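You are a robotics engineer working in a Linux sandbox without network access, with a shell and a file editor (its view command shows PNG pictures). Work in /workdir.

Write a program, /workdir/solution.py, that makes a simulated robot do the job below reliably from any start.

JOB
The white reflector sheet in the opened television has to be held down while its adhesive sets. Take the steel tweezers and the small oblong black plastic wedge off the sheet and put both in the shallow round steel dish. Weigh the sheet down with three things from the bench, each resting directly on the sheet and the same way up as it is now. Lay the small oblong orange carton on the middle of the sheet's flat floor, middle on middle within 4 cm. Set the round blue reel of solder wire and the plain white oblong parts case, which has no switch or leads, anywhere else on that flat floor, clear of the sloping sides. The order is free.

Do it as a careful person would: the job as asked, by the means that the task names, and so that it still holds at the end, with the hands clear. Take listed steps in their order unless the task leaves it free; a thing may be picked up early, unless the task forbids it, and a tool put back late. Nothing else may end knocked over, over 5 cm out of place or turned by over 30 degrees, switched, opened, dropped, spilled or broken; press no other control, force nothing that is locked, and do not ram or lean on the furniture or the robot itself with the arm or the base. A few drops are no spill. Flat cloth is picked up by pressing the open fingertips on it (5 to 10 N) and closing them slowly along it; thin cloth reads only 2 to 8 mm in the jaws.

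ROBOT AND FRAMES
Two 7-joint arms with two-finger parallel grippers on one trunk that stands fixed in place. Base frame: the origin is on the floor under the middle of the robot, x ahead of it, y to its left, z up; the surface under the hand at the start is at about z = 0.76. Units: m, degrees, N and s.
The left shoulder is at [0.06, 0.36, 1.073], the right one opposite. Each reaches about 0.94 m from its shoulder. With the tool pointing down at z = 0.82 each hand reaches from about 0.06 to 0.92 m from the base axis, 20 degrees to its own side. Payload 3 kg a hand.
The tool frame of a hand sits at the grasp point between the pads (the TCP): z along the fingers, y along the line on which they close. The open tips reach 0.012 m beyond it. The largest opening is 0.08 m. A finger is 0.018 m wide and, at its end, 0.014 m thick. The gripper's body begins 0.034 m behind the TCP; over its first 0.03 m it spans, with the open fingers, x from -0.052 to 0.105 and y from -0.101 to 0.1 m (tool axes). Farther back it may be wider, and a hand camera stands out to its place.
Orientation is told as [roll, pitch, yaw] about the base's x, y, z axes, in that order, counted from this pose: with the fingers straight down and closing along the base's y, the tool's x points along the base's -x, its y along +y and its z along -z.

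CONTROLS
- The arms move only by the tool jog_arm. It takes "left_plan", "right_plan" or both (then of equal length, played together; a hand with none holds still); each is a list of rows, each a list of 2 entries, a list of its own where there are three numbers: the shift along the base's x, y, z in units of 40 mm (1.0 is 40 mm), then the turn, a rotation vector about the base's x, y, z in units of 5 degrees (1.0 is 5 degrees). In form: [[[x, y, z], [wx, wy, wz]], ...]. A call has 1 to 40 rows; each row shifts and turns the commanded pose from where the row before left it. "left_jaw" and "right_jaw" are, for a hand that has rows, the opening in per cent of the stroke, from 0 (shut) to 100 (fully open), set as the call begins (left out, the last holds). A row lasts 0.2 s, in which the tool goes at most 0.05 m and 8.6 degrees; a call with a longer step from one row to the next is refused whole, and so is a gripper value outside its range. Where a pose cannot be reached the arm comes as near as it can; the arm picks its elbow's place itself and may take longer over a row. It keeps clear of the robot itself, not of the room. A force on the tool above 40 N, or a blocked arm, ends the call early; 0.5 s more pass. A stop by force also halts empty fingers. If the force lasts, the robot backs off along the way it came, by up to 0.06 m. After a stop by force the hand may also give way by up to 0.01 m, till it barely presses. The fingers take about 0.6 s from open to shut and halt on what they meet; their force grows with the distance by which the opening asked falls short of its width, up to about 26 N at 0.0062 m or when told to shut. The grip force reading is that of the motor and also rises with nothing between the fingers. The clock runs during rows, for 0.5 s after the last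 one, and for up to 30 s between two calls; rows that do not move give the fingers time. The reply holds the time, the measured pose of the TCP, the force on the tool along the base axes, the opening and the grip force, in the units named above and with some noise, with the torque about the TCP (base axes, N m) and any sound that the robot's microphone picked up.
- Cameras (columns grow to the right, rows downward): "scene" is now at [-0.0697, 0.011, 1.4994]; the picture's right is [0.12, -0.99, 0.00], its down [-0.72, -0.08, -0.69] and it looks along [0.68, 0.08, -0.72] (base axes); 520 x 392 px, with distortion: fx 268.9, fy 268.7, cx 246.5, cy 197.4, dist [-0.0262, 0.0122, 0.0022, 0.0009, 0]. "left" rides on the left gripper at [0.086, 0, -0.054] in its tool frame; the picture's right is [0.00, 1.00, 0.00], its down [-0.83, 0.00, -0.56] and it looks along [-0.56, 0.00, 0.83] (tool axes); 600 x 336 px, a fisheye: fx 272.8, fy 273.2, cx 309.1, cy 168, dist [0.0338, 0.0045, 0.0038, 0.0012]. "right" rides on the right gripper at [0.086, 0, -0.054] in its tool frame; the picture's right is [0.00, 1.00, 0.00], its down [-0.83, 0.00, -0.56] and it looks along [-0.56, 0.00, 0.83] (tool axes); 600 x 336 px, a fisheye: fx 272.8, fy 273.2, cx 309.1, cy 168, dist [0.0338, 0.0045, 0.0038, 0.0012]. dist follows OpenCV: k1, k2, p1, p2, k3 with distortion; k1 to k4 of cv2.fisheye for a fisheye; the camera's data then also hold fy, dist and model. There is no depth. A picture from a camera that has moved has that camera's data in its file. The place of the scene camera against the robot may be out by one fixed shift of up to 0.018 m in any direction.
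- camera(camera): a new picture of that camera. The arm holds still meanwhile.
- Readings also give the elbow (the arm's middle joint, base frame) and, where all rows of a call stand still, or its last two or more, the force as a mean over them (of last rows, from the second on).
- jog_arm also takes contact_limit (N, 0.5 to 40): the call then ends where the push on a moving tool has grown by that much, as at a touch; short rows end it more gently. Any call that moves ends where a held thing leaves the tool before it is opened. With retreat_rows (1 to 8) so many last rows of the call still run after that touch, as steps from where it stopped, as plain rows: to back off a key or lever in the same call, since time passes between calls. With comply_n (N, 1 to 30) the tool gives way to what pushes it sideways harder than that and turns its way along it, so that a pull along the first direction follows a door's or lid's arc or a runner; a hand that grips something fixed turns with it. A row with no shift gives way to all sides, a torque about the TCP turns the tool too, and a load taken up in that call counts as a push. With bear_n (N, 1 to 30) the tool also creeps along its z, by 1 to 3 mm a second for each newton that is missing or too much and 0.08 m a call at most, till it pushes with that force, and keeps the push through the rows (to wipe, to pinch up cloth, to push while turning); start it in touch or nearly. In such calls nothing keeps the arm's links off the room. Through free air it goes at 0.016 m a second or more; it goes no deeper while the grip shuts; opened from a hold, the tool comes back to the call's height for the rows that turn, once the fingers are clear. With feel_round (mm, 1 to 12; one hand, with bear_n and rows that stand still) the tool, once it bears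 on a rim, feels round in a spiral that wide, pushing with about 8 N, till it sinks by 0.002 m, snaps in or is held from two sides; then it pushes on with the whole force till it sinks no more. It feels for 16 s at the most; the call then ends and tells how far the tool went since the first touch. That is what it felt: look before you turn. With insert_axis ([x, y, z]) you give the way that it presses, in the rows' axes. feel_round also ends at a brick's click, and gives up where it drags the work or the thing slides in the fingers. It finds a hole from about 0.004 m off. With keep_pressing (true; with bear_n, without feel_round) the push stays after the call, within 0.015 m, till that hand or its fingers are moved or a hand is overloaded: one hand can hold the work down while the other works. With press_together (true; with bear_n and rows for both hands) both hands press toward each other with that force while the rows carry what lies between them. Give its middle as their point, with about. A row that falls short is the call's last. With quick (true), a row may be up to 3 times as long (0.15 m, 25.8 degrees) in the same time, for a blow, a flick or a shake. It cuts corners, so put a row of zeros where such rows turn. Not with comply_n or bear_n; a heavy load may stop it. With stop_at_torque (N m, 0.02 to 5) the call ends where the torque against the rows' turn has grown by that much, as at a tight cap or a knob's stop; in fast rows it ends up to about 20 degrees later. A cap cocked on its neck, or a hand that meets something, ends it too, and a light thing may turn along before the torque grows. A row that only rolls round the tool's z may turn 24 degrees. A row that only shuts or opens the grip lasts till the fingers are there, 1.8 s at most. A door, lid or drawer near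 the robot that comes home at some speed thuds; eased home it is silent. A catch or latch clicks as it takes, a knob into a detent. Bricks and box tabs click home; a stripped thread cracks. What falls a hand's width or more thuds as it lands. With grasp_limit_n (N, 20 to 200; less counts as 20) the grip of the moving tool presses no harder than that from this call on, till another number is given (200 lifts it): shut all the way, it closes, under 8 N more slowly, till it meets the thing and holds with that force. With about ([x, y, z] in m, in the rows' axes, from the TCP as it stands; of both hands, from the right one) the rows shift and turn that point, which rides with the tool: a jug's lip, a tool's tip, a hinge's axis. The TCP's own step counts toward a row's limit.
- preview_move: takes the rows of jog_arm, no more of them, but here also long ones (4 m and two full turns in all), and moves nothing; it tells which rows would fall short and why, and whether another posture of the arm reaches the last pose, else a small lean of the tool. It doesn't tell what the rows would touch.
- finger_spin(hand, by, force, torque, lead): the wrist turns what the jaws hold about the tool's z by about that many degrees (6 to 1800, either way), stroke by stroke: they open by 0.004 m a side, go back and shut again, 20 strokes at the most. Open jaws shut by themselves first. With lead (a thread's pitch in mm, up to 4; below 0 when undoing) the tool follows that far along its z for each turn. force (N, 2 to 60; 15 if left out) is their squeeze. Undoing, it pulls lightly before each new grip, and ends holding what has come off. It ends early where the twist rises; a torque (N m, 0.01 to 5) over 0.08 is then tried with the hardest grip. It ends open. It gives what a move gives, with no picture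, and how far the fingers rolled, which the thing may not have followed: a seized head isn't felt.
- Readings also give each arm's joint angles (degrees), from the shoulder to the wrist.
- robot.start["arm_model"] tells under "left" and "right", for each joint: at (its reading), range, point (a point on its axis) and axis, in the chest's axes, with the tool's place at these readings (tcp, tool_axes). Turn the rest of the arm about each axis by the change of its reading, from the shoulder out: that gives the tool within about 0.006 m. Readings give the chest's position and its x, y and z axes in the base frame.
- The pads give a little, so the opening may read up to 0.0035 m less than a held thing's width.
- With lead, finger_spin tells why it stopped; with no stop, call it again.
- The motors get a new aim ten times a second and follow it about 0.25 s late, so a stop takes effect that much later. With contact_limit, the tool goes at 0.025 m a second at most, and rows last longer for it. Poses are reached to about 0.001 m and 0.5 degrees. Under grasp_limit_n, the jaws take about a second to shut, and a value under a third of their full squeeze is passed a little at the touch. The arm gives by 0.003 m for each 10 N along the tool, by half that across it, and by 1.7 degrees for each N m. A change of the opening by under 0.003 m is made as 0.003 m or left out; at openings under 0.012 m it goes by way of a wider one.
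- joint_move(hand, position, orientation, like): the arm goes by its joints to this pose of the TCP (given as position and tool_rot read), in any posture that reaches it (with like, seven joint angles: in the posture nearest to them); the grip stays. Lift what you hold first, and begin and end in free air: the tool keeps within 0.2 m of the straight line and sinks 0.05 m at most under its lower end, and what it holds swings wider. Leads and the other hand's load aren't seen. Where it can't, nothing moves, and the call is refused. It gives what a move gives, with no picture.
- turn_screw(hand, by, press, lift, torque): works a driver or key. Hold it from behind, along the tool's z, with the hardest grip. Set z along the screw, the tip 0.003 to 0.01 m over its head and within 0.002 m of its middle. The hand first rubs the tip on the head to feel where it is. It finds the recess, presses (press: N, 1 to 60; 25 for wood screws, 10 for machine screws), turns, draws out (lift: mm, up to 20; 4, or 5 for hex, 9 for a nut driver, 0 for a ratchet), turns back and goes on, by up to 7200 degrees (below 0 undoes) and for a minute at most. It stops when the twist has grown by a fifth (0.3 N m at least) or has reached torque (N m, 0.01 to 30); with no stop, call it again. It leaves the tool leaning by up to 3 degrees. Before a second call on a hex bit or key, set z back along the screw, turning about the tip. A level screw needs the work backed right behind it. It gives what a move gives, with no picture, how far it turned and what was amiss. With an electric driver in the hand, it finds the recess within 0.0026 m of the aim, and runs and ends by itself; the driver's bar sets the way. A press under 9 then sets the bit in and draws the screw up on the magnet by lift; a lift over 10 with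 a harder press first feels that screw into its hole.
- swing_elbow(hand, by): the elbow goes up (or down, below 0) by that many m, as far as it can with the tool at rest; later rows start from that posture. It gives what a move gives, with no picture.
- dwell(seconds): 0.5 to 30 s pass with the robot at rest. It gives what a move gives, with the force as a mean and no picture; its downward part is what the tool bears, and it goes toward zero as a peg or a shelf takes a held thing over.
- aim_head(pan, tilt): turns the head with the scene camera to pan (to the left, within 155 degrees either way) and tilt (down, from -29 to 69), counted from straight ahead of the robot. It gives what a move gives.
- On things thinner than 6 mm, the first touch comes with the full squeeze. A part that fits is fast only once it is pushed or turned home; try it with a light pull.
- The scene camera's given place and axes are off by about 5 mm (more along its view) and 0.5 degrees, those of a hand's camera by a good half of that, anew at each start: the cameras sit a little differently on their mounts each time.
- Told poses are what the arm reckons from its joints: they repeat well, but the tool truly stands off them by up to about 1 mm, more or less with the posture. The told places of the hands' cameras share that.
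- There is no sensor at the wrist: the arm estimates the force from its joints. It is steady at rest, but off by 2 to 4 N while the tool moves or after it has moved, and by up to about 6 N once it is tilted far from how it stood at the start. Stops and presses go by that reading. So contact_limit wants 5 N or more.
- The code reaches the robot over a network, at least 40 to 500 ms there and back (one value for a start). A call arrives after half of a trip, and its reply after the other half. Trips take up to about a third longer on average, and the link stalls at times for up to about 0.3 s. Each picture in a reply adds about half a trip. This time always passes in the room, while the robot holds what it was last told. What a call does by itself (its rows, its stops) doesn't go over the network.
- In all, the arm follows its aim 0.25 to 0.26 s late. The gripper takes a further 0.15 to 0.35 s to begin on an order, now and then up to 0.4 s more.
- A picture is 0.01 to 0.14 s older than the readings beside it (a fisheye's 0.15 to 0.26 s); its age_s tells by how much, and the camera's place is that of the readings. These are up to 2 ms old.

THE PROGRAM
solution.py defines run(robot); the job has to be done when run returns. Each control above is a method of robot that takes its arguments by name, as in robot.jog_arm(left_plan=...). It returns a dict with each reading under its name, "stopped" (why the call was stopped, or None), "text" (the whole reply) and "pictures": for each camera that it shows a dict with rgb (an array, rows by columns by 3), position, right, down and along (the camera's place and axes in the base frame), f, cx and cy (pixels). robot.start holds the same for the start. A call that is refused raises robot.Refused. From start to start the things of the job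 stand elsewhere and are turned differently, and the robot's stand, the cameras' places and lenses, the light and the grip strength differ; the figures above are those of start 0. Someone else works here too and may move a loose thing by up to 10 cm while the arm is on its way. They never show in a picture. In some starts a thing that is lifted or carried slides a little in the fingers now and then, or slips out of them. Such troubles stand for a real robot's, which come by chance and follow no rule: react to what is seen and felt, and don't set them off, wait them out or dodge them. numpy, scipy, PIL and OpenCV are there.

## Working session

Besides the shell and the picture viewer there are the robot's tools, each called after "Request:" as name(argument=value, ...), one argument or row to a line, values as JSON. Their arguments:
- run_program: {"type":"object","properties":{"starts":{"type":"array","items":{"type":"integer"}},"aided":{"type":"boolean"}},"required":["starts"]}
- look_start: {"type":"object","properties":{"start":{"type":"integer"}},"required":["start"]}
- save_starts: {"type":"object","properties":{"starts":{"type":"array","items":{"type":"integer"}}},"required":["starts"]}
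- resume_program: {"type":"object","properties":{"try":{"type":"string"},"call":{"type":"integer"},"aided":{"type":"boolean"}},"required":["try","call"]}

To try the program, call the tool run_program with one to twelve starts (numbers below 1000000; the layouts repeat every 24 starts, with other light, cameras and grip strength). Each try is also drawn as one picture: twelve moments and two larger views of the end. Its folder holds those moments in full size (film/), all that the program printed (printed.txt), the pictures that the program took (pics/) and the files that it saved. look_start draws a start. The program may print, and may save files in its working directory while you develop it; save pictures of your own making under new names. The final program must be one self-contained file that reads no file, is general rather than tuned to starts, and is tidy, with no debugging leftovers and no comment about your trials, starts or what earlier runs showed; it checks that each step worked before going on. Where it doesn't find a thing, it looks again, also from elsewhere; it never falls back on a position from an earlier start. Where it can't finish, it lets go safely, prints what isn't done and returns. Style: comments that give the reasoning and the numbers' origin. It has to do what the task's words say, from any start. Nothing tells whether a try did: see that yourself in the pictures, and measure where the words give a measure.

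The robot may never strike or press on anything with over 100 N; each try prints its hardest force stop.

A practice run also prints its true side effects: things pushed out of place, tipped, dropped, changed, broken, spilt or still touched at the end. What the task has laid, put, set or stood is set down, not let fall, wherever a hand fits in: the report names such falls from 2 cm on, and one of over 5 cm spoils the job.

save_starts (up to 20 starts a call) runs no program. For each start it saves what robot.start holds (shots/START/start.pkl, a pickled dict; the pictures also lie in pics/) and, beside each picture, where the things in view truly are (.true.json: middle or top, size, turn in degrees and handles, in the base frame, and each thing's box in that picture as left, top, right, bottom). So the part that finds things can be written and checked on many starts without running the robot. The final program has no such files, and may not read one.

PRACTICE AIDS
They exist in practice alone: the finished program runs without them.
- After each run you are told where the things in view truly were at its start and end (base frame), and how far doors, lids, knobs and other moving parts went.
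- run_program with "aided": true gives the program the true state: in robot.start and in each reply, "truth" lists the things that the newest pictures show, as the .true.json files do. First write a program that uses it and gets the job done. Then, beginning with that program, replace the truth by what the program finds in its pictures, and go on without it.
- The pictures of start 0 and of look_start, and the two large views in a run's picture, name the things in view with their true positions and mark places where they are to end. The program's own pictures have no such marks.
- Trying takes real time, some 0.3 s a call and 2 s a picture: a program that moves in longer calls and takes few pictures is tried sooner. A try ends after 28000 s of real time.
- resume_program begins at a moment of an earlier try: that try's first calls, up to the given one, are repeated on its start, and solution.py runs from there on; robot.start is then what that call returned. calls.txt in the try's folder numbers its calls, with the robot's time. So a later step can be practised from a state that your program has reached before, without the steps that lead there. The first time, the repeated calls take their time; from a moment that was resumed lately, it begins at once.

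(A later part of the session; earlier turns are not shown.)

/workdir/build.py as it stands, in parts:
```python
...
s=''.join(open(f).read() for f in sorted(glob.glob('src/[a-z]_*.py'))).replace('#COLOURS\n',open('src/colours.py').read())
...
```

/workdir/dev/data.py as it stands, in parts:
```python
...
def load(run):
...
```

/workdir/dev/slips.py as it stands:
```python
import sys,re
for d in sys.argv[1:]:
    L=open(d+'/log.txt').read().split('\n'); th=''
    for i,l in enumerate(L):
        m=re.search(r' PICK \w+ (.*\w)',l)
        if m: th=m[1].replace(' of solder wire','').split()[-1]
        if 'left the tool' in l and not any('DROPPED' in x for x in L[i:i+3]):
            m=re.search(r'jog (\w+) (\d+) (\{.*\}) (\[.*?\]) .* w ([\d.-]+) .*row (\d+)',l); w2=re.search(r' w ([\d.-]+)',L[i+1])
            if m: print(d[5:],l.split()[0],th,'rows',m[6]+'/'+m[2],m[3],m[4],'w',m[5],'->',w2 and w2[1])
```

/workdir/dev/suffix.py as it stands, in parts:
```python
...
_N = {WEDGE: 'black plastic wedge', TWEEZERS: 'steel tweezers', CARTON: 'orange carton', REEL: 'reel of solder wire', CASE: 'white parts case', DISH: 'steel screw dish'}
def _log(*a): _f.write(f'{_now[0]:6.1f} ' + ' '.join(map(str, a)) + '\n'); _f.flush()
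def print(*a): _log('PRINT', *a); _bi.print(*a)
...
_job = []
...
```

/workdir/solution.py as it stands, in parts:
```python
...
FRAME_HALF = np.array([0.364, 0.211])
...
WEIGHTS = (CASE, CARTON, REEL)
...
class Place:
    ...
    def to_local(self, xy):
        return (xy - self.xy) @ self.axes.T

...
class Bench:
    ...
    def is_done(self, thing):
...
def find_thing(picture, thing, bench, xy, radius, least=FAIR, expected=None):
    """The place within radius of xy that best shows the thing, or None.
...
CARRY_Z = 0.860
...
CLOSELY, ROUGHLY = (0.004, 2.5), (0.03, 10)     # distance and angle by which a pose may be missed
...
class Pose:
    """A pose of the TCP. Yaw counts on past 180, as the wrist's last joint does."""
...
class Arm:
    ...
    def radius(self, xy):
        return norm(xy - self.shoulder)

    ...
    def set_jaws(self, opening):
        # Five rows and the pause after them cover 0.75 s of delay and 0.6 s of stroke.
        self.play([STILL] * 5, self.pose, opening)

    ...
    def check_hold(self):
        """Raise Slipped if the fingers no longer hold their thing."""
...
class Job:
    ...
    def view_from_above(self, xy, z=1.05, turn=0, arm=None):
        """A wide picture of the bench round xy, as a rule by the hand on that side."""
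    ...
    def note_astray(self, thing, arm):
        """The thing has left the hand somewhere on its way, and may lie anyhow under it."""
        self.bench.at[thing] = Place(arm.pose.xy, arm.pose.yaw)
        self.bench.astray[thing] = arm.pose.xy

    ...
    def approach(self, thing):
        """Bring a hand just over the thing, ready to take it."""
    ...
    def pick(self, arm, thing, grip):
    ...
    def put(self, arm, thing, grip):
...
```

```bash
cd /workdir && cat src/a_model.py src/colours.py
```

```text
"""Clear the reflector sheet of an opened television and weigh it down.

The head camera finds the television and the hand cameras find everything
else, by fitting each thing's known outline and colour to a rectified picture.
Every thing then goes through one cycle: look from just above it, grip, carry
low, set down by touch, look again. What is not where it belongs after that
look (moved by someone, missed, slipped out) goes through the cycle anew.

Units are m, degrees and N, in the base frame. Sizes of things were measured on
the things themselves; those of the robot come from its description.
"""
from copy import copy
from dataclasses import dataclass, field, replace
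from functools import partial
from itertools import product

import cv2
import numpy as np
from scipy.optimize import linprog
from scipy.spatial.transform import Rotation

# ------------------------------------------------------------------ the bench

BENCH_Z = 0.761             # between the bare top (0.760) and the blanket (0.762)
FLOOR_Z = 0.772             # the sheet's flat floor
SHEET_EDGE_Z = 0.809        # where the sloping sides meet the black frame
FRAME_Z = 0.814             # top of that frame, the highest thing to cross
FLOOR_HALF = np.array([0.298, 0.122])   # half sizes, along and across the set
SHEET_HALF = np.array([0.349, 0.200])
FRAME_HALF = np.array([0.364, 0.211])
# Two rows of LED lenses stand through the floor, 0.088 to each side of its
# middle. Between them a thing rests on the sheet and on nothing else.
BAND_HALF = np.array([0.280, 0.070])
FLOOR_SHIFT = 0.005         # the near side is steeper, so the floor lies this much nearer

DISH_FLOOR_Z = 0.766
DISH_FLOOR_R, DISH_RIM_R = 0.039, 0.049     # its wall slopes from the one to the other
# The tweezers are longer than the dish is wide. They lie in it with the joined
# end on its floor and the points over the rim: 0.020 of rise in 0.085.
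TWEEZERS_PITCH = 14.0


class Trouble(Exception):
    """A step did not work out; the text says which."""


class Slipped(Trouble):
    """The fingers have lost what they held."""


class Lost(Trouble):
    """A thing is in none of the pictures; looking once more would show the same."""


def unit(angle):
    return np.array([np.cos(np.radians(angle)), np.sin(np.radians(angle))])


def bearing(vector):
    return float(np.degrees(np.arctan2(vector[1], vector[0])))


def norm(vector):
    return np.linalg.norm(vector, axis=-1)


def ramp(value, zero, one):
    """0 where value is at or beyond `zero`, 1 at or beyond `one`, linear between."""
    return np.clip((value - zero) / (one - zero), 0.0, 1.0)


def swing(lean):
    """The turn that raises a level direction; lean is that direction times degrees."""
    return Rotation.from_rotvec([lean[1], -lean[0], 0], degrees=True)


def oblong(length, width):
    return np.array([[1, 1], [-1, 1], [-1, -1], [1, -1]]) * [length / 2, width / 2]


def disc(diameter):
    return np.array([unit(a) for a in range(0, 360, 18)]) * diameter / 2


def pointed(half_outline):
    """A whole outline from its left half, listed from the point to the blunt end."""
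    half = np.array(half_outline)
    return np.vstack([half, half[:0:-1] * [1, -1]])


def edge_points(outline, piece, count):
    """The outline cut into pieces: count points on each, and each piece's outward normal."""
    points, normals = [], []
    for a, b in zip(outline, np.roll(outline, -1, axis=0)):
        pieces = int(np.ceil(norm(b - a) / piece))
        parts = (np.arange(pieces * count) + 0.5) / (pieces * count)
        points += list((a + np.outer(parts, b - a)).reshape(pieces, count, 2))
        normals += [unit(bearing(b - a) - 90)] * pieces
    return np.array(points), np.array(normals)


#COLOURS


@dataclass(eq=False)
class Thing:
    name: str
    outline: np.ndarray     # seen from above, counter-clockwise, long axis along x
    height: float
    period: int             # the turn after which it looks the same; 0 if round
    colour: object
    faint: float            # a step in brightness below this share is no edge of it
    inner_edges: tuple = ()     # more (outline, height) that show from above

    @property
    def edges(self):
        return ((self.outline, self.height),) + self.inner_edges

    @property
    def length(self):
        return float(np.ptp(self.outline[:, 0]))

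    @property
    def width(self):
        return float(np.ptp(self.outline[:, 1]))

    @property
    def release_opening(self):
        """In the dish there is room for only 0.004 of play a side."""
        return self.width + (0.008 if self in SMALL else 0.024)


WEDGE = Thing("black wedge", oblong(0.032, 0.009), 0.008, 180, black, 0.07)
TWEEZERS = Thing("steel tweezers",
                 pointed([[0.0635, 0], [0.036, 0.004], [0.015, 0.005], [-0.0625, 0.0043]]),
                 0.005, 360, steel, 0.03)
CARTON = Thing("orange carton", oblong(0.110, 0.040), 0.026, 180, orange, 0.03)
REEL = Thing("reel of solder wire", disc(0.053), 0.026, 0, blue, 0.03)
CASE = Thing("white parts case", oblong(0.118, 0.049), 0.029, 180, white, 0.015)
DISH = Thing("steel dish", disc(0.103), 0.024, 0, steel, 0.015,
             ((disc(2 * DISH_FLOOR_R), DISH_FLOOR_Z - BENCH_Z),))
SMALL = (WEDGE, TWEEZERS)
# Far end, middle, near end: no weight is carried over another, and the sheet
# is held by the time the heavy reel comes down on it.
WEIGHTS = (CASE, CARTON, REEL)


@dataclass
class Place:
    """Where something lies: the middle of its underside and the direction of its long axis."""
    xy: np.ndarray
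    yaw: float = 0.0
    z: float = BENCH_Z
    lean: np.ndarray = field(default_factory=lambda: np.zeros(2))   # uphill, times degrees
    score: float = 0.0      # how well the picture agreed, 0 to 1

    @property
    def position(self):
        return np.append(self.xy, self.z)

    @property
    def axes(self):
        return np.array([unit(self.yaw), unit(self.yaw + 90)])

    def to_local(self, xy):
        return (xy - self.xy) @ self.axes.T

    def to_base(self, local):
        return self.xy + np.asarray(local) @ self.axes

    def to_space(self, local, height=0.0):
        """Like to_base, but with the slant, and that high over the underside."""
        level = np.insert(np.asarray(local, float) @ self.axes, 2, height, axis=-1)
        return self.position + swing(self.lean).apply(level)

    def underside_z(self, xy):
        return self.z + (xy - self.xy) @ unit(bearing(self.lean)) * np.tan(np.radians(norm(self.lean)))


@dataclass
class Surface:
    """Something to lie on: its height at given points, and which of them it takes in."""
    z: object
    holds: object


def anywhere(xy):
    return True


def level(z, holds=anywhere):
    return Surface(lambda xy: z, holds)


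class Bench:
    """What is known of the bench: the television and the things last seen."""

    def __init__(self, sheet):
        self.sheet = sheet
        self.at = {}
        self.astray = {}        # where a thing was lost, from the fingers or from sight, until it is set down
        self.changed = anywhere     # where the ground looks different since a small thing was lost
        self.cramped = []       # places where the open fingers did not get down
        self.tip_gap = 0.0012   # kept between fingertips and ground: what a pose may be off by

    @property
    def floor(self):
        across = self.sheet.axes[1]
        away = across * np.sign(across[0])
        return Place(self.sheet.xy - FLOOR_SHIFT * away, self.sheet.yaw)

    def sheet_z(self, xy, margin=0.0):
        up_the_side = ramp(np.abs(self.sheet.to_local(xy)) + margin, FLOOR_HALF, SHEET_HALF).max(axis=-1)
        return FLOOR_Z + up_the_side * (SHEET_EDGE_Z - FLOOR_Z)

    def within(self, half, xy):
        return (np.abs(self.sheet.to_local(xy)) < half).all(axis=-1)

    def ground(self, xy, margin=0.0):
        """Height of bench or television under xy, the walls thickened by margin."""
        return np.where(self.within(SHEET_HALF - margin, xy), self.sheet_z(xy, margin),
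                        np.where(self.within(FRAME_HALF + margin, xy), FRAME_Z, BENCH_Z))

    def frame_hides(self, thing, xy, eye):
        """Whether the television stands between a camera at eye and the thing on the bench at xy."""
        top = BENCH_Z + thing.height
        return self.within(FRAME_HALF + 0.005, xy + (eye[:2] - xy) * (FRAME_Z - top) / (eye[2] - top))

    def surfaces(self, thing, eye):
        """Where a camera at eye may see the thing lie flat."""
        def free(xy, but=SMALL if thing is DISH else ()):   # or part of the tweezers would pass for the wedge
            return np.all([self.gap(other, xy) > 0.002 for other in self.at if other not in (thing, *but)], axis=0)

        def on_the_bench(xy):
            return (free(xy) & ~self.within(FRAME_HALF + thing.width / 2 - 0.005, xy)
                    & ~self.frame_hides(thing, xy, eye))

        def in_the_dish(xy):
            return free(xy, [DISH]) & (norm(xy - self.at[DISH].xy) < DISH_FLOOR_R - 0.006)

        found = []
        if thing not in SMALL or thing in self.astray:
            found.append(level(BENCH_Z, on_the_bench))
        if thing is not DISH:
            # The crease round the floor has the look of tweezers, a vent in the side that of the wedge.
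            half = FLOOR_HALF + (0.01 if thing in self.astray or thing in WEIGHTS else -0.015)
            found.append(Surface(self.sheet_z, lambda xy: free(xy) & self.within(half, xy)))
        if thing is WEDGE and DISH in self.at:
            found.append(level(DISH_FLOOR_Z, in_the_dish))
        return found

    def gap(self, thing, xy, place=None):
        """Distance from xy to the thing's footprint, below 0 inside it."""
        local = (place or self.at[thing]).to_local(xy)
        if not thing.period:
            return norm(local) - thing.width / 2
        return (np.abs(local) - [thing.length / 2, thing.width / 2]).max(axis=-1)

    def top(self, xy, ignore, margin=0.0):
        """Height of the highest that stands within margin of xy."""
        top = self.ground(xy, margin)
        for thing, place in self.at.items():
            if thing not in ignore:
                height = place.underside_z(xy) + thing.height
                if thing is DISH:
                    height = np.interp(norm(xy - place.xy) + margin, (DISH_FLOOR_R, DISH_RIM_R),
                                       (DISH_FLOOR_Z, BENCH_Z + DISH.height))
                top = np.where(self.gap(thing, xy) < margin, np.maximum(top, height), top)
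        return top

    def headroom(self, points, ignore, margin=0.005):
        """Least height of the points over all else. A hand camera's wide view may be off by the margin."""
        return float((points[:, 2] - self.top(points[:, :2], ignore, margin)).min())

    def rest(self, thing, place):
        """The place with the height and slant at which the thing comes to rest there.

        That is the plane, of all those over what is under it, that lies lowest at its middle.
        """
        rim = edge_points(thing.outline, 0.002, 1)[0][:, 0]
        for _ in range(2):      # the second time with the footprint shortened by the slant
            under = place.to_space(rim)[:, :2]
            terms = np.column_stack([under - place.xy, np.ones(len(under))])
            *slope, z = linprog([0, 0, 1], -terms, -self.top(under, [thing, WEDGE]), bounds=(None, None)).x
            steepness = min(np.degrees(np.arctan(norm(slope))), 45)     # beyond that it slides off
            place = replace(place, z=z, lean=unit(bearing(slope)) * steepness)
        return place

    def in_dish(self, thing):
        # The middle must be well inside the rim, or the tweezers would tip out over it.
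        return (thing in SMALL and thing in self.at and DISH in self.at
                and self.gap(DISH, self.at[thing].xy) < -0.008)

    def band_margin(self, thing, place):
        """How far the whole footprint keeps inside the free band of the floor."""
        return float((BAND_HALF - np.abs(self.floor.to_local(place.to_base(thing.outline)))).min())

    def is_done(self, thing):
        if thing not in self.at:
            return False
        if thing in SMALL:
            return bool(self.in_dish(thing))
        place = self.at[thing]
        off_middle = norm(place.xy - self.floor.xy)
        # The lenses begin 0.007 outside the band, which leaves 0.003 for measuring.
        if self.band_margin(thing, place) < -0.003 or place.z > FLOOR_Z + 0.002:
            return False
        if thing is CARTON:
            return bool(off_middle < 0.025)     # 0.04 is allowed; the rest is for measuring
        return self.is_done(CARTON) or bool(self.gap(thing, self.floor.xy) > CARTON.length / 2)
# How much a pixel looks like each material, 0 to 1. The channels come scaled so
# that the sheet reads 1, which takes out most of the light's and the camera's
# cast. The limits are wide, as an overexposed camera shows no true white.

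def orange(r, g, b):
    # A glint adds to all channels alike, so only their differences count. On the
    # way from red (0) to yellow (1) the carton lies at 0.25 and the wood at 0.45.
    hue = (g - b) / np.maximum(r - b, 0.01)
    return ramp(hue, 0.40, 0.33) * ramp(hue, 0.03, 0.12) * ramp(r - b, 0.15, 0.27)


def blue(r, g, b):
    # Flange: r/b 0.3 at b 0.7, paler where it shines. The blanket's stripes stay under b 0.3.
    return ramp(r / b, 0.80, 0.65) * ramp(b, 0.25, 0.40)


def grey(r, g, b):
    return ramp(np.abs(r - b) / g, 0.50, 0.35)


def white(r, g, b):
    return grey(r, g, b) * ramp(g, 0.40, 0.55)


def steel(r, g, b):
    # It mirrors the room, from 0.2 up. The black tester probe, as large as the tweezers, reads 0.1.
    return grey(r, g, b) * ramp(g, 0.13, 0.22)


def black(r, g, b):
    # 0.1 as a rule, but up to 0.7 where it shines.
    return ramp(g, 0.85, 0.60) * ramp(np.abs(r - b), 0.18, 0.10)
```

```bash
cd /workdir && cat src/b_vision.py
```

```text
# --------------------------------------------------------------------- seeing

DARK = 0.08                 # added before taking logarithms, or black would be all noise
# A thing in plain view scores 0.6 to 0.9, in glare or half hidden down to 0.3. Bare
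# ground stays under that, and the closest look-alikes on the bench under 0.5.
FAINT, FAIR, SURE = 0.3, 0.4, 0.52


class Picture:
    """One camera picture, with its lens and its colours scaled to white."""

    def __init__(self, data, white=None, offset=(0, 0, 0)):
        self.data = data
        self.axes = np.array([data["right"], data["down"], data["along"]], float)
        self.position = data["position"] + offset @ self.axes
        rgb = np.asarray(data["rgb"], np.float32)
        if white is None:       # sheet or diffuser plate fill the brightest sixth of such a view
            light = rgb.sum(axis=2)
            white = np.median(rgb[light >= np.percentile(light, 84)], axis=0)
        self.white = white
        self.rgb = np.maximum(rgb / white, 0.01).astype(np.float32)
        self.valid = np.ones(rgb.shape[:2], np.uint8)
        self.plausible = anywhere       # how far what it shows at xy may be the thing looked for

    def project(self, points):
        """Column and row of base-frame points, by OpenCV's two lens models."""
        x, y, z = np.moveaxis((points - self.position) @ self.axes.T, -1, 0)
        k = self.data["dist"]
        if self.data["model"] == "fisheye":
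            off_axis = np.hypot(x, y) + 1e-9
            angle = np.arctan2(off_axis, z)
            scale = angle * np.polyval([k[3], k[2], k[1], k[0], 1], angle ** 2) / off_axis
            u, v = x * scale, y * scale
        else:
            x, y = x / np.maximum(z, 0.01), y / np.maximum(z, 0.01)
            r2 = np.minimum(x * x + y * y, 3.0)     # the polynomial holds only within the picture
            scale = np.polyval([k[4], k[1], k[0], 1], r2)
            u = x * scale + 2 * k[2] * x * y + k[3] * (r2 + 2 * x * x)
            v = y * scale + 2 * k[3] * x * y + k[2] * (r2 + 2 * y * y)
        return np.stack([self.data["cx"] + self.data["f"] * u,
                         self.data["cy"] + self.data["fy"] * v], axis=-1).astype(np.float32)

    def hide_hand(self, pose, opening):
        """Mark the fingers and the fisheye's dark corners as no evidence."""
        rows, columns = np.indices(self.valid.shape)
        self.valid[np.hypot(columns - self.data["cx"], rows - self.data["cy"]) > 1.1 * self.data["f"]] = 0
        pad = product((-0.009, 0.009), (0.0, 0.014), (-0.009, 0.012))
        shank = product((-0.009, 0.009), ((0.006, 0.0), (0.016, 0.0), (0.010, -0.04), (0.027, -0.04)))
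        for corners in (list(pad), [(x, y, z) for x, (y, z) in shank]):
            for side in (-1, 1):
                pixels = self.project(pose.to_base(np.add(corners, [0, opening / 2, 0]) * [1, side, 1]))
                cv2.fillConvexPoly(self.valid, cv2.convexHull(pixels.round().astype(np.int32)), 0)

    def aim(self, z):
        """Where the camera's axis meets the level z."""
        return (self.position + self.axes[2] * (z - self.position[2]) / self.axes[2, 2])[:2]

    def sample(self, xy, z):
        """Colour at a 2-D array of points, and whether the picture shows each."""
        pixels = self.project(np.dstack([xy, np.broadcast_to(z, xy.shape[:2])]))
        return (cv2.remap(self.rgb, pixels, None, cv2.INTER_LINEAR, borderMode=cv2.BORDER_REPLICATE),
                cv2.remap(self.valid, pixels, None, cv2.INTER_NEAREST).astype(np.float32))

    def levelled(self, place):
        """The picture as if the camera had been turned along with a slanted place until that lay level."""
        picture, back = copy(self), swing(-place.lean)
        picture.position = place.position + back.apply(self.position - place.position)
        picture.axes = back.apply(self.axes)
        return picture


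def camera_offset(picture, pose, opening):
    """How far a hand camera sits off its told place, in its own axes.

    That may be 0.01, as much as the dish has room to spare. The fingers serve
    as a gauge: each dark pad meets its light shank in a bent seam, which shows
    whatever lies behind it.
    """
    tip, bend, back = np.array([[0.009, 0.0093, 0.0085], [0.009, 0.0093, -0.0056], [-0.009, 0.0074, -0.0074]])
    seam = np.vstack([np.linspace(tip, bend, 14)[1:-1], np.linspace(bend, back, 14)[1:-1]]) + [0, opening / 2, 0]
    to_shank = np.repeat([[0, 1, 0], [0, 0.3, -1]], 12, axis=0)
    light = np.log(picture.rgb.mean(axis=2) + 0.02)

    def contrast(shifts, depth, side):
        lines = (pose.to_base((seam + way * depth * to_shank) * [1, side, 1]) for way in (1, -1))
        shank, pad = (cv2.remap(light, picture.project(line - shifts[:, None]), None, cv2.INTER_LINEAR)
                      for line in lines)
        return np.clip(shank - pad, -1, 1).mean(axis=1)

    best = np.zeros(3)
    for step, count in ((0.0015, 10), (0.0006, 3), (0.0002, 3)):
        shifts = best + step * np.array(list(product(range(-count, count + 1), repeat=3)))
        scores = np.mean([contrast(shifts, *both) for both in product((0.0003, 0.0006, 0.0012), (-1, 1))], axis=0)
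        best = shifts[scores.argmax()]
    # The shank is over twice as light as the pad. Without that, the told place stands.
    return picture.axes @ best if scores.max() > 0.4 else np.zeros(3)


def grid(low, high, cell):
    """Points from corner to corner; rows run along the base's x, columns along its y."""
    return np.dstack(np.meshgrid(*(np.arange(a, b, cell) for a, b in zip(low, high)), indexing="ij"))


def placed(local, poses):
    """Local points (n, 2) for each of the poses (m, 4: x, y, yaw, scale), as (m, n, 2)."""
    cos, sin = unit(poses[:, 2:3]) * poses[:, 3:]
    return np.dstack([poses[:, :1] + cos * local[:, 0] - sin * local[:, 1],
                      poses[:, 1:2] + sin * local[:, 0] + cos * local[:, 1]])


def climb(score, place, shift, turn, rounds):
    """Refine a place on ever finer grids; score rates an array of poses.

    The size is refined too, by up to 3 %: from close by, a thing that lies
    0.003 higher than reckoned looks that much larger.
    """
    best = np.append(place.xy, [place.yaw, 1.0])
    steps = np.array(list(product(range(-2, 3), range(-2, 3), range(-1, 2) if turn else [0], range(-1, 2))))
    for fineness in 0.6 ** np.arange(rounds):
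        poses = best + steps * [shift, shift, turn, 0.013] * fineness
        scores = score(poses)
        best = poses[scores.argmax()]
    return Place(best[:2], float(best[2]), score=float(scores.max()))


def sheet_scores(picture, poses, depths):
    """The share of the sheet's outline that is white within and black without.

    The frame reads under 0.2 of the sheet; the wood round the diffuser plate,
    which is as large and as white, reads about 0.6 in red.
    """
    points, normals = edge_points(oblong(*2 * SHEET_HALF), 0.03, 1)
    total = 0
    for depth in depths:
        inner, seen_in = picture.sample(placed(points[:, 0] - depth * normals, poses), SHEET_EDGE_Z)
        outer, seen_out = picture.sample(placed(points[:, 0] + depth * normals, poses), SHEET_EDGE_Z)
        light, dark = inner.min(axis=2), outer.max(axis=2)
        total += (ramp(light, 0.3, 0.5) * ramp(dark / light, 0.6, 0.3) * seen_in * seen_out).mean(axis=1)
    return total / len(depths)


def fit_sheet(picture, guess):
    place = climb(lambda poses: sheet_scores(picture, poses, (0.008, 0.02, 0.04)), guess, 0.015, 3.5, 3)
    place = climb(lambda poses: sheet_scores(picture, poses, (0.003, 0.006, 0.01)), place, 0.004, 0.8, 4)
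    return place if place.score > 0.35 else None    # an arm may hide half of it


def find_sheet(picture):
    """Try the sheet everywhere on the bench, then refine the best few."""
    poses = np.array(list(product(np.arange(0.25, 0.9, 0.03), np.arange(-0.7, 0.7, 0.03), range(0, 180, 10), [1])))
    scores = np.concatenate([sheet_scores(picture, part, (0.025,)) for part in np.array_split(poses, 10)])
    fits = [fit_sheet(picture, Place(pose[:2], pose[2])) for pose in poses[np.argsort(-scores)[:6]]]
    return max(filter(None, fits), key=lambda place: place.score, default=None)


def likely_places(picture, thing, surface, xy, radius, yaws=range(0, 360, 6)):
    """The best few places for the thing's top, from a picture rectified at its height.

    An edge counts by its direction rather than its strength, since that of the
    white case on the white sheet is a step of only 3 %. Doubling the angle
    makes opposite steps agree, and lets cloth and wood grain cancel out.
    """
    def allowed(points):
        return surface.holds(points) & (norm(points - xy) < radius)

    coarse = grid(xy - radius, xy + radius, 0.005)
    coarse = coarse[allowed(coarse) & (picture.sample(coarse, surface.z(coarse) + thing.height)[1] > 0)]
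    if not len(coarse):
        return []
    margin = thing.length / 2 + 0.008
    points = grid(coarse.min(axis=0) - margin, coarse.max(axis=0) + margin, 0.001)
    rgb, seen = picture.sample(points, surface.z(points) + thing.height)
    rgb = cv2.GaussianBlur(rgb, (0, 0), 1.0)
    dx, dy = np.gradient(np.log(rgb + DARK), axis=(0, 1))
    weight = seen / ((dx * dx + dy * dy).sum(axis=2) + (0.8 * thing.faint) ** 2)
    layers = [(dx * dx - dy * dy).sum(axis=2) * weight, (2 * dx * dy).sum(axis=2) * weight,
              thing.colour(*np.moveaxis(rgb, 2, 0)) * seen * picture.plausible(points)]
    # From here on a cell is 0.002.
    *edges, colour = [cv2.GaussianBlur(layer, (0, 0), 1.2)[::2, ::2].astype(np.float32) for layer in layers]
    points = points[::2, ::2]
    rim, normals = edge_points(thing.outline, 0.001, 1)
    reach = round(margin / 0.002)
    best, best_yaw = np.zeros(colour.shape), np.zeros(colour.shape)
    for yaw in sorted({yaw % max(thing.period, 1) for yaw in yaws}):
        frame = Place(np.zeros(2), yaw)
        cells = (frame.to_base(rim[:, 0]) / 0.002).round().astype(np.int32) + reach
        nx, ny = frame.to_base(normals).T
        kernels = np.zeros((3, 2 * reach + 1, 2 * reach + 1), np.float32)
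        np.add.at(kernels[0], tuple(cells.T), (nx * nx - ny * ny) / len(rim))
        np.add.at(kernels[1], tuple(cells.T), 2 * nx * ny / len(rim))
        cv2.fillPoly(kernels[2], [cells[:, ::-1]], 1.0)
        score = (sum(cv2.filter2D(layer, -1, kernel) for layer, kernel in zip(edges, kernels))
                 * ramp(cv2.filter2D(colour, -1, kernels[2] / kernels[2].sum()), 0.0, 0.7))
        best_yaw[score > best] = yaw
        best = np.maximum(best, score)
    best *= allowed(points)
    places = []
    while len(places) < 8 and best.max() > (places[0].score / 2 if places else 0.08):
        peak = np.unravel_index(best.argmax(), best.shape)
        places.append(Place(points[peak], best_yaw[peak], score=best[peak]))
        # Only so much is ruled out sideways: beside a shadow lies the thing that casts it.
        best[(np.abs(places[-1].to_local(points)) < [thing.length / 3, thing.width / 2]).all(axis=2)] = 0
    return places


def outline_scores(picture, thing, surface, poses):
    """How sharply an even face ends all along the thing's edges, 0 to 1.

    On each piece of an edge, the step across it is set against the step just
    inside it. Texture, soft shadows and noise give about the same for both.
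    Each end is rated apart from the sides, or part of any stripe would pass.
    """
    middle = poses[:, :2].mean(axis=0)
    pixel = norm(np.append(middle, surface.z(middle)) - picture.position) / picture.data["f"]
    depths = np.array([-3, -1, 1]) * max(1.2 * pixel, 0.0009)
    total = 0
    for outline, height in thing.edges:
        points, normals = edge_points(outline, 0.013, 5)
        local = points + depths[:, None, None, None] * normals[:, None]
        local[..., 1] *= local[..., 1] * points[..., 1] > 0     # in a thin point, no deeper than its middle
        xy = placed(local.reshape(-1, 2), poses)
        rgb, seen = picture.sample(xy, surface.z(xy) + height)
        deep, inner, outer = np.log(rgb.reshape(len(poses), 3, -1, 5, 3).mean(axis=3) + DARK).swapaxes(0, 1)
        step, clutter = norm(outer - inner), norm(inner - deep) + thing.faint
        pieces = np.sqrt(np.maximum(step - clutter, 0) / (step + clutter))
        pieces = np.where(seen.reshape(len(poses), 3, -1, 5).all(axis=(1, 3)), pieces, 0.2)
        facing = np.column_stack([np.abs(normals[:, 1]), np.maximum(normals[:, :1] * [1, -1], 0)])
        sides, front, back = (pieces @ facing / facing.sum(axis=0)).T
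        total += sides * (0.6 + 0.4 * front) * (0.6 + 0.4 * back)
    return total / len(thing.edges)


def face_score(picture, thing, surface, place):
    """How well the top of a thing at place has its colour, as a factor for its outline's score."""
    half = np.array([thing.length, thing.width]) * 0.36     # within the outline, even a round one
    inside = place.to_base(grid(-half, half, 0.001))
    rgb, seen = picture.sample(inside, surface.z(inside) + thing.height)
    score = ramp((thing.colour(*np.moveaxis(rgb, 2, 0)) * seen * picture.plausible(inside)).mean(), 0.1, 0.6)
    if thing is CASE:
        # It is plain: fine lines stay under 2 %, against 8 % and more on a meter's dial or the tester.
        light = np.log(rgb.mean(axis=2))
        lines = cv2.GaussianBlur(light, (0, 0), 3.0) - cv2.GaussianBlur(light, (0, 0), 1.0)
        score *= ramp(np.percentile(lines * cv2.erode(seen, np.ones((9, 9))), 97), 0.07, 0.035)
    if thing is WEDGE and surface.z(place.xy) > BENCH_Z:
        # On sheet and dish, light ground comes within 0.018 of each end; a dark slot or shadow goes on.
        strip = place.to_base(grid([-0.034, -0.014], [0.034, 0.014], 0.001))
        light = picture.sample(strip, surface.z(place.xy) + thing.height)[0].mean(axis=2)
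        lighter = np.log(cv2.blur(light, (3, 3)) / np.percentile(rgb.mean(axis=2), 25))
        darkest = lighter[:, 7:-7].min(axis=1)
        beside = max(np.median(lighter[:, [0, -1]]), 0.2)
        score *= ramp(min(darkest[:18].max(), darkest[-18:].max()) / beside, 0.45, 0.65)
    elif thing is WEDGE:
        score *= 1.5    # on the dark blanket, its outline scores only two thirds as much
    place.dev = (0, place.score, score, np.median(rgb.reshape(-1,3),axis=0), surface.z(place.to_base(thing.outline))+thing.height) #DEV
    return float(score)


def fit_thing(picture, thing, surface, guess):
    """Refine a likely place. Its score then stands for both outline and colour."""
    def scores(poses):
        return outline_scores(picture, thing, surface, poses)

    turn = 0.25 / thing.length if thing.period else 0     # moves the ends by 0.002
    place = climb(scores, guess, 0.0012, turn, 3)
    # The long sides say little about where the ends are, or which end is which.
    starts = np.array([[*place.to_base([along, 0]), place.yaw + flip, 1] for along, flip in product(
        np.linspace(-0.25, 0.25, 61) * thing.length, (0, 180) if thing.period == 360 else (0,))])
    start = starts[scores(starts).argmax()]
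    place = climb(scores, Place(start[:2], start[2]), 0.0012, turn, 5)
    place.z = float(surface.z(place.xy))
    place.score *= face_score(picture, thing, surface, place)
    return place


def ground_changes(bench, before, after, unseen):
    """A function of xy: how far the ground differs there between two pictures from one pose, 0 to 1.

    The blanket's stripes are as dark and as narrow as the wedge. Only this tells them from it.
    Ground that the pictures do not show gets the value unseen.
    """
    corner = before.aim(BENCH_Z) - 0.3
    points = grid(corner, corner + 0.6, 0.001)
    (now, _), (then, seen) = (view.sample(points, bench.ground(points)) for view in (after, before))
    now, then = (np.log(cv2.GaussianBlur(rgb, (0, 0), 1.5) + 0.03) for rgb in (now, then))
    # What differs over a width of 0.03 and more is a shadow.
    now -= (cv2.medianBlur(np.clip(128 + 80 * (now - then), 0, 255).astype(np.uint8), 31) - 128.0) / 80
    # The two pictures may lie 0.001 apart. Brightness counts for less than hue, as it goes with the light.
    steps = (now - np.roll(then, shift, (0, 1)) for shift in product((-1, 0, 1), repeat=2))
    change = np.min([norm(step - 0.7 * step.mean(axis=2, keepdims=True)) for step in steps], axis=0)
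    change = np.where(seen, ramp(change, 0.04, 0.10), unseen).astype(np.float32)    # grain alone makes 0.03

    def changed(xy):
        cells = ((xy - corner) / 0.001)[..., ::-1].astype(np.float32)
        # All the floor counts, as a thing may fall back to where it lay.
        return np.maximum(cv2.remap(change, cells, None, cv2.INTER_NEAREST, borderValue=unseen),
                          bench.within(FLOOR_HALF - 0.015, xy))

    return changed


def flat_fits(picture, thing, bench, xy, radius, expected):
    """The likely places of a thing that lies flat, refined."""
    for surface in bench.surfaces(thing, picture.position):
        guesses = likely_places(picture, thing, surface, xy, radius)
        if expected and surface.holds(expected.xy):
            guesses.append(expected)
        for guess in guesses:
            place = fit_thing(picture, thing, surface, guess)
            if surface.holds(place.xy):
                yield place


def on_slant(slant, place):
    """A place found in a levelled picture, taken back to the slant."""
    x, y, z = slant.to_space(slant.to_local(place.xy))
    return Place(np.array([x, y]), place.yaw, z, slant.lean, place.score)


def fit_slanted(picture, thing, bench, place):
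    """Refine a place on uneven ground: each fit tells better how the thing rests, and so where it is."""
    fits = []
    for _ in range(3):
        slant = bench.rest(thing, place)
        # Start from where the line of sight to its top meets the new slant.
        view = picture.levelled(slant)
        sight = swing(-slant.lean).apply(place.to_space([0, 0], thing.height) - picture.position)
        xy = (view.position + sight * (slant.z + thing.height - view.position[2]) / sight[2])[:2]
        place = on_slant(slant, fit_thing(view, thing, level(slant.z), Place(xy, place.yaw)))
        place.scale = 1; place.dev = (1, place.score, 1, np.zeros(3), place.to_space(thing.outline, thing.height)[:, 2]) #DEV
        fits.append(place)
    return max(fits[1:], key=lambda fit: fit.score)


def slanted_guesses(picture, thing, bench, xy):
    """The best few places round xy for a thing that fell on the frame, a sloping side or another thing."""
    guesses = []
    for spot, yaw in product(grid(xy - 0.1, xy + 0.11, 0.025).reshape(-1, 2), range(0, 180 if thing.period else 1, 45)):
        slant = Place(spot, yaw)
        if np.ptp(bench.top(slant.to_base(edge_points(thing.outline, 0.004, 1)[0]), [thing])) > 0.005:
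            slant = bench.rest(thing, slant)
            yaws = [yaw + turn + flip for turn in range(-21, 22, 6) for flip in (0, 180)]
            guesses += [on_slant(slant, place) for place in
                        likely_places(picture.levelled(slant), thing, level(slant.z), spot, 0.02, yaws)[:1]]
    return sorted(guesses, key=lambda place: -place.score)[:8]


def find_thing(picture, thing, bench, xy, radius, least=FAIR, expected=None):
    """The place within radius of xy that best shows the thing, or None.

    It has to score least, but less near the place where the thing is expected:
    a look-alike would hardly lie just there.
    """
    def needed(place):
        return np.interp(norm(place.xy - expected.xy), (0.008, 0.03), (FAINT, least)) if expected else least

    if thing in SMALL and thing in bench.astray:
        picture = copy(picture)
        picture.plausible = bench.changed
    places = list(flat_fits(picture, thing, bench, xy, radius, expected))
    last = bench.at.get(thing)
    if last and (norm(last.lean) > 1 or thing in bench.astray):
        places.append(fit_slanted(picture, thing, bench, last))
    if thing in bench.astray and all(place.score < 0.65 for place in places):    # this search is slow
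        places += [fit_slanted(picture, thing, bench, guess)
                   for guess in slanted_guesses(picture, thing, bench, bench.astray[thing])]
    bench.fits = places #DEV
    return max((p for p in places if p.score > needed(p)), key=lambda place: place.score, default=None)
```

```bash
cd /workdir && cat build.py dev/suffix.py dev/mkresume.py dev/ed.py; echo ------; cat dev/x_drop.py; echo -----; python3 dev/slips.py runs/01[368]_start* 2>/dev/null | cut -c1-140
```

```text
import sys,glob
s=''.join(open(f).read() for f in sorted(glob.glob('src/[a-z]_*.py'))).replace('#COLOURS\n',open('src/colours.py').read())
open('dev/sol.py','w').write(s)
mode=sys.argv[1] if len(sys.argv)>1 else 'final'
if mode=='lib': sys.exit()
if mode=='final': s=''.join(l for l in s.splitlines(True) if '#DEV' not in l)
if mode!='final': s+=f'\nUSE_TRUTH={mode=="truth"}\n'+open('dev/suffix.py').read()
for extra in sys.argv[2:]: s+=open(extra).read()
open('solution.py','w').write(s)


# ---- DEV ONLY
import pickle as _pk, time as _tm, builtins as _bi, traceback as _tb
_f = open('log.txt', 'w'); _T = {}; _calls = []; _pics = []; _now = [0]
_N = {WEDGE: 'black plastic wedge', TWEEZERS: 'steel tweezers', CARTON: 'orange carton', REEL: 'reel of solder wire', CASE: 'white parts case', DISH: 'steel screw dish'}
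def _log(*a): _f.write(f'{_now[0]:6.1f} ' + ' '.join(map(str, a)) + '\n'); _f.flush()
def print(*a): _log('PRINT', *a); _bi.print(*a)
class _Rob:
    def __init__(s, r): s.r = r; s.start = r.start; s.Refused = r.Refused; s.note(r.start)
    def note(s, rep):
        _now[0] = rep.get('time', _now[0]); tr = rep.get('truth')
        if tr:
            for t in (tr['things'] if isinstance(tr, dict) else tr): _T[t['name']] = dict(t, t=_now[0])
    def __getattr__(s, n):
        def f(**k):
            try: rep = getattr(s.r, n)(**k)
            except s.Refused as e: _log('REFUSED', n, e); raise
            s.note(rep)
            if n == 'jog_arm':
                h = 'left' if 'left_plan' in k else 'right'
                _log('  jog', h, len(k[h + '_plan']), {a: round(b, 1) for a, b in k.items() if 'plan' not in a}, rep[h + '_position'], rep[h + '_tool_rot'], 'F', rep[h + '_ft_force'], 'w', rep[h + '_width'], 'q', [round(q) for q in rep[h + '_joint angles']], rep['stopped'] or '', [l for l in rep['text'].split('\n') if 'sound' in l or 'heard' in l] or '')
            if n == 'preview_move' and 'every row' not in rep['text']: _log('  PREVIEW', rep['text'])
            return rep
        return f
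_find = find_thing
def find_thing(picture, thing, surfaces, xy, radius, *more):
    t0 = _tm.process_time(); p = _find(picture, thing, surfaces, xy, radius, *more); dt = _tm.process_time() - t0
    if not hasattr(picture, 'idx'):
        picture.idx = len(_pics); picture.truth = dict(_T); _pics.append(dict(data=picture.data, white=picture.white, valid=picture.valid, truth=dict(_T), offset=picture.axes @ (picture.position - picture.data['position']), side='', time=_now[0]))
    t = picture.truth.get(_N[thing])
    _calls.append(dict(pic=picture.idx, thing=_N[thing], xy=xy, radius=radius, at={_N[k]: (v.xy, v.yaw, v.z, v.lean) for k, v in surfaces.at.items()}, fallen={_N[k]: v for k, v in surfaces.astray.items()}, bare=tuple(_pair), expected=len(more) > 1, sheet=(_job[0].bench.sheet.xy, _job[0].bench.sheet.yaw), got=p and (p.xy, p.yaw, p.score)))
    msg = 'none' if p is None else f'{p.xy.round(4)} {p.yaw:.0f} s={p.score:.2f}' + (f' lean={norm(p.lean):.0f} z={p.to_space([0, 0], thing.height / 2)[2]:.3f}' if norm(p.lean) > 1 else '')
    if t and p: msg += f' err={((p.to_space([0, 0], thing.height / 2)[:2] - t["centre"][:2]) * 1000).round(1)}'
    _log('FIND', thing.name, 'pic', picture.idx, 'r', radius, msg, 'true', t and (t['centre'], t['yaw'], t['tilt']), f'{dt:.1f}s')
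    if USE_TRUTH and t:
        return Place(np.array(t['centre'][:2]), t['yaw'] if thing.period else 0., t['centre'][2] - thing.height / 2, score=1.) if norm(np.array(t['centre'][:2]) - xy) < radius else None
    return p
_job = []
_fs = fit_sheet
def fit_sheet(picture, guess):
    r = _fs(picture, guess)
    if picture.data['model'] == 'fisheye':
        picture.idx = len(_pics); picture.truth = dict(_T); _pics.append(dict(data=picture.data, white=picture.white, valid=picture.valid, truth=dict(_T), offset=picture.axes @ (picture.position - picture.data['position']), side='', time=_now[0], guess=(guess.xy, guess.yaw)))
    return r
_pair = []; _gc = ground_changes
def ground_changes(bench, a, b, unseen):
    for picture in (a, b):
        if not hasattr(picture, 'idx'):
            picture.idx = len(_pics); picture.truth = dict(_T); _pics.append(dict(data=picture.data, white=picture.white, valid=picture.valid, truth=dict(_T), offset=picture.axes @ (picture.position - picture.data['position']), side='', time=_now[0]))
    _pair[:] = a.idx, b.idx, unseen; return _gc(bench, a, b, unseen)
_ep = Job.edge_in_place
def _epl(s, p): r = _ep(s, p); _log('EDGE', round(r, 3)); return r
Job.edge_in_place = _epl
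def _wrap(n):
    g = getattr(Job, n)
    def f(s, *a, **k):
        if not _job: _job.append(s)
        _log(n.upper(), *[getattr(x, 'name', getattr(x, 'side', '')) for x in a]); r = g(s, *a, **k)
        if n in ('carry',): _log('   ->', r)
        if n == 'approach' and r: _log('   ->', r[0].side, r[1])
        if n == 'find_television': _log('   -> SHEET', s.bench.sheet, s.bench.floor.xy, _T.get('backlight pan of the television'))
        return r
    setattr(Job, n, f)
for _n in ('find_television', 'survey', 'search', 'look_around', 'draw_nearer', 'approach', 'pick', 'carry', 'put', 'confirm', 'inspect', 'withdraw'): _wrap(_n)
_run = run
def run(robot):
    try: _run(_Rob(robot))
    except Exception: _log(_tb.format_exc()); raise
    finally:
        for p in _pics:
            p['data'] = dict(p['data']); p['data']['rgb'] = cv2.imencode('.png', np.asarray(p['data']['rgb']))[1]; p['valid'] = cv2.imencode('.png', p['valid'])[1]
        _pk.dump(dict(pics=_pics, calls=_calls), open('finds.pkl', 'wb'))
# mkresume.py 021_start54 pic THING -> dev/x_resume.py ; prints the call number of that picture
from data import *
run,pic,name=sys.argv[1],int(sys.argv[2]),sys.argv[3]
P,C=load('runs/'+run); c=[c for c in C if c['pic']==pic][0]; b=bench_of(c,P); q=P[pic]
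T=pickle.load(open(f'runs/{run}/finds.pkl','rb'))['pics'][pic]['time']
print('call',next(l.split()[0] for l in open(f'runs/{run}/calls.txt') if float(l.split()[1])>=T-.06))
am=pickle.load(open('shots/15/start.pkl','rb'))['arm_model']
at=', '.join(f'{n}: Place(np.array({p.xy.round(4).tolist()}), {p.yaw:.1f}, {p.z})' for n in ('WEDGE','TWEEZERS','CARTON','REEL','CASE','DISH') for t,p in b.at.items() if t is globals()[n])
open('dev/x_resume.py','w').write(f'''
def _run(robot):
    robot.start.setdefault('arm_model', {{s: dict(point=[p]) for s, p in {[(s,list(map(float,am[s]['point'][0]))) for s in ('left','right')]}}})
    job = Job(robot); _job.append(job); b = job.bench = Bench(Place(np.array({b.sheet.xy.tolist()}), {b.sheet.yaw}))
    b.at = {{{at}}}; b.astray[{name}] = b.at[{name}].xy; job.bare_way = True; job.view_way_again = lambda t: None
    arm = min(job.arms, key=lambda a: a.pose.z); arm.white = np.array({q.white.tolist()}); arm.offset = np.array({(q.axes@(q.position-q.data['position'])).tolist()})
    job.settle({name}); job.withdraw(); print([t.name for t in job.undone()])
''')
import re
def sub(f,a,b,cnt=1):
    s=open(f).read(); assert s.count(a)>=1,(f,a); open(f,'w').write(s.replace(a,b,cnt))
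def between(f,a,b,new):
    s=open(f).read(); i=s.index(a); j=s.index(b,i+1) if b else len(s); open(f,'w').write(s[:i]+new+s[j:])
------

# stress (practice only): open the jaws once per thing at a random point of its way
_rng = np.random.default_rng(int(_tm.time() * 1000) % 100000); _dropped = set(); _mv = Arm.move
def _move(s, pose, *a, **k):
    if s.held and 'relief' in k and s.held not in _dropped and s.held in DROP:
        th = s.held; _dropped.add(th); rows = s.rows(s.pose, pose, .028, 6., k['relief']); n = int(len(rows) * _rng.uniform(*SPAN))
        if n: s.play(rows[:n], s.pose)
        s.play(rows[n:n + 4], s.pose, min(th.width + .012, .08)); s.set_jaws(0.); _log('DROPPED', th.name, n, len(rows), s.pose.xy.round(3)); s.check_hold()
    _mv(s, pose, *a, **k)
Arm.move = _move
DROP = SMALL; SPAN = (.2, .75)
_settle = Job.settle
def _st(s, th):
    if th not in DROP or th in _dropped: return
    t0 = _now[0]; _settle(s, th); t = _T.get(_N[th]); _log('SETTLED', th.name, s.bench.is_done(th), round(_now[0] - t0), t['centre'], t['tilt'])
Job.settle = _st
Job.inspect = lambda s: None
-----
013_start51 312.2 reel rows 7/16 {} [0.4749, -0.453, 0.8594] w 0.0 -> None
013_start52 781.7 reel rows 4/4 {} [0.4966, -0.2687, 0.8589] w 0.0 -> None
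013_start56 431.3 wedge rows 10/14 {} [0.4062, 0.0167, 0.8604] w 0.0 -> None
013_start56 973.5 reel rows 4/4 {} [0.4002, -0.2807, 0.8583] w 0.0439 -> None
013_start58 230.3 reel rows 10/10 {'contact_limit': 5} [0.3915, 0.5624, 0.7926] w 0.0396 -> None
016_start60 168.4 carton rows 14/17 {} [0.4441, 0.2405, 0.8603] w 0.0101 -> 0.0
018_start70 151.2 case rows 4/4 {} [0.2493, -0.1934, 0.8592] w 0.0241 -> 0.0
```

```bash
cd /workdir
cp solution.py solution_v1.py
cat > dev/x_edge.py <<'E'

# practice only: let each weight go over the frame and record how it comes to lie
_rng = np.random.default_rng(int(_tm.time() * 1000) % 100000); _mv = Arm.move; _dropped = set()
def _move(s, pose, *a, **k):
    if s.held in WEIGHTS and 'relief' in k and s.held not in _dropped:
        th = s.held; b = _job[0].bench; want = _rng.uniform(-.025, .012); ps = np.linspace(0, 1, 400)
        ins = np.array([(FRAME_HALF - np.abs(b.sheet.to_local(s.pose.xy + p * (pose.xy - s.pose.xy)))).min() for p in ps])
        if ins.max() > want > ins[0]:
            _dropped.add(th); p = ps[np.argmax(ins > want)]; a0 = s.pose
            _mv(s, Pose(a0.xy + p * (pose.xy - a0.xy), CARRY_Z, a0.yaw + p * (pose.yaw - a0.yaw), a0.lean + p * (pose.lean - a0.lean)), within=ROUGHLY)
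            s.set_jaws(min(th.width + .012, .08)); s.set_jaws(0.); _log('DROPPED', th.name, round(want, 3), s.pose.xy.round(3), round(s.pose.yaw)); s.check_hold()
    _mv(s, pose, *a, **k)
Arm.move = _move
RECOVER = False
_settle = Job.settle
def _st(s, th):
    if th not in WEIGHTS or th in _dropped: return
    if RECOVER: _settle(s, th)
    else:
        try:
            arm, grip = s.approach(th); s.pick(arm, th, grip); s.put(arm, th, grip)
        except Slipped:
            s.note_astray(th, arm); xy = arm.pose.xy; near = min(s.arms, key=lambda a: a.radius(xy))
            for v in [(0.93, 0, near), (0.91, -60, near), (0.97, 50, near)]: find_thing(s.view_from_above(xy, *v), th, s.bench, xy, .2)
        except Trouble as e: _log('TROUBLE', e)
        _dropped.add(th)
    t = _T.get(_N[th]); _log('SETTLED', th.name, s.bench.is_done(th), t['centre'], t['yaw'], 'tilt', t['tilt'], 'inside', round((FRAME_HALF - np.abs(s.bench.sheet.to_local(np.array(t['centre'][:2])))).min(), 3))
Job.settle = _st
Job.inspect = lambda s: None
E
python3 build.py log dev/x_edge.py && python3 -c "import ast;ast.parse(open('solution.py').read())" && cat dev/data.py | head -40; python3 -c "
import json,glob
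d=json.load(open(glob.glob('shots/0/pics/*scene*.true.json')[0])); d=d['things'] if isinstance(d,dict) else d
print([t for t in d if 'reel' in t['name']])"
```

```text
import pickle,glob,cv2,numpy as np,sys
sys.path.insert(0,'/workdir/dev')
import sol
from sol import *
N={'black plastic wedge':WEDGE,'steel tweezers':TWEEZERS,'orange carton':CARTON,'reel of solder wire':REEL,'white parts case':CASE,'steel screw dish':DISH}
def load(run):
    d=pickle.load(open(f'{run}/finds.pkl','rb')); out=[]
    import re; s=int(re.search(r'start(\d+)',run).group(1)); off={}
    class R: pass
    if 'offset' not in d['pics'][0]:
        r=R(); r.start=pickle.load(open(f'/workdir/shots/{s}/start.pkl','rb'))
        off={side:camera_offset(Picture(r.start['pictures'][side]),Arm(r,side).measured_pose(),.08) for side in ('left','right')}
        import json; J=[(np.array(json.load(open(j))['position']),side) for side in off for j in glob.glob(f'{run}/pics/*_{side}.json')]
        for p in d['pics']:
            p['side']=min(J,key=lambda j:norm(j[0]-p['data']['position']))[1]; p['offset']=off[p['side']]
    for p in d['pics']:
        p['data']['rgb']=cv2.imdecode(p['data']['rgb'],1)
        q=Picture(p['data'],p['white'],p['offset']); q.side=p['side']; q.valid=cv2.imdecode(p['valid'],0); q.truth=p['truth']; out.append(q)
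    return out,d['calls']
def show(q,label=''):
    im=np.ascontiguousarray(q.data['rgb'][...,::-1]); c,_=cv2.findContours(q.valid,cv2.RETR_LIST,cv2.CHAIN_APPROX_NONE); cv2.drawContours(im,c,-1,(0,160,0),1)
    cv2.putText(im,label,(40,14),0,0.45,(0,255,255),1); return im
def draw(im,q,thing,place,z,col=(255,0,255)):
    P=place.to_base(thing.outline); px=q.project(np.column_stack([P,np.broadcast_to(z,len(P))])); cv2.polylines(im,[(px*16).round().astype('i4')],True,col,1,cv2.LINE_AA,4)
def bench_of(c,P):
    b=Bench(Place(*c['sheet'])); b.at={N[k]:Place(*v) for k,v in c['at'].items()}
    if 'fallen' in c: b.astray={N[k]:v for k,v in c['fallen'].items()}; b.changed=ground_changes(b,P[c['bare'][0]],P[c['bare'][1]],c['bare'][2]) if isinstance(c['bare'],tuple) and c['bare'] else anywhere
    else:
        b.bare_way=P[3]
        for t,p in b.at.items():
            p.z=float(b.ground(p.xy))
            if b.in_dish(t): p.z=.766 if t is WEDGE else .781; p.lean=unit(p.yaw)*14*(t is TWEEZERS)
    return b
def mid(th,p): return p.to_space([0,0],th.height/2)
[{'name': 'reel of solder wire', 'centre': [0.468, -0.344, 0.773], 'size': [0.054, 0.054, 0.026], 'yaw': -35.0, 'tilt': 0, 'foot_top_z': [0.76, 0.786], 'box': [362, 233, 381, 251]}]
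```

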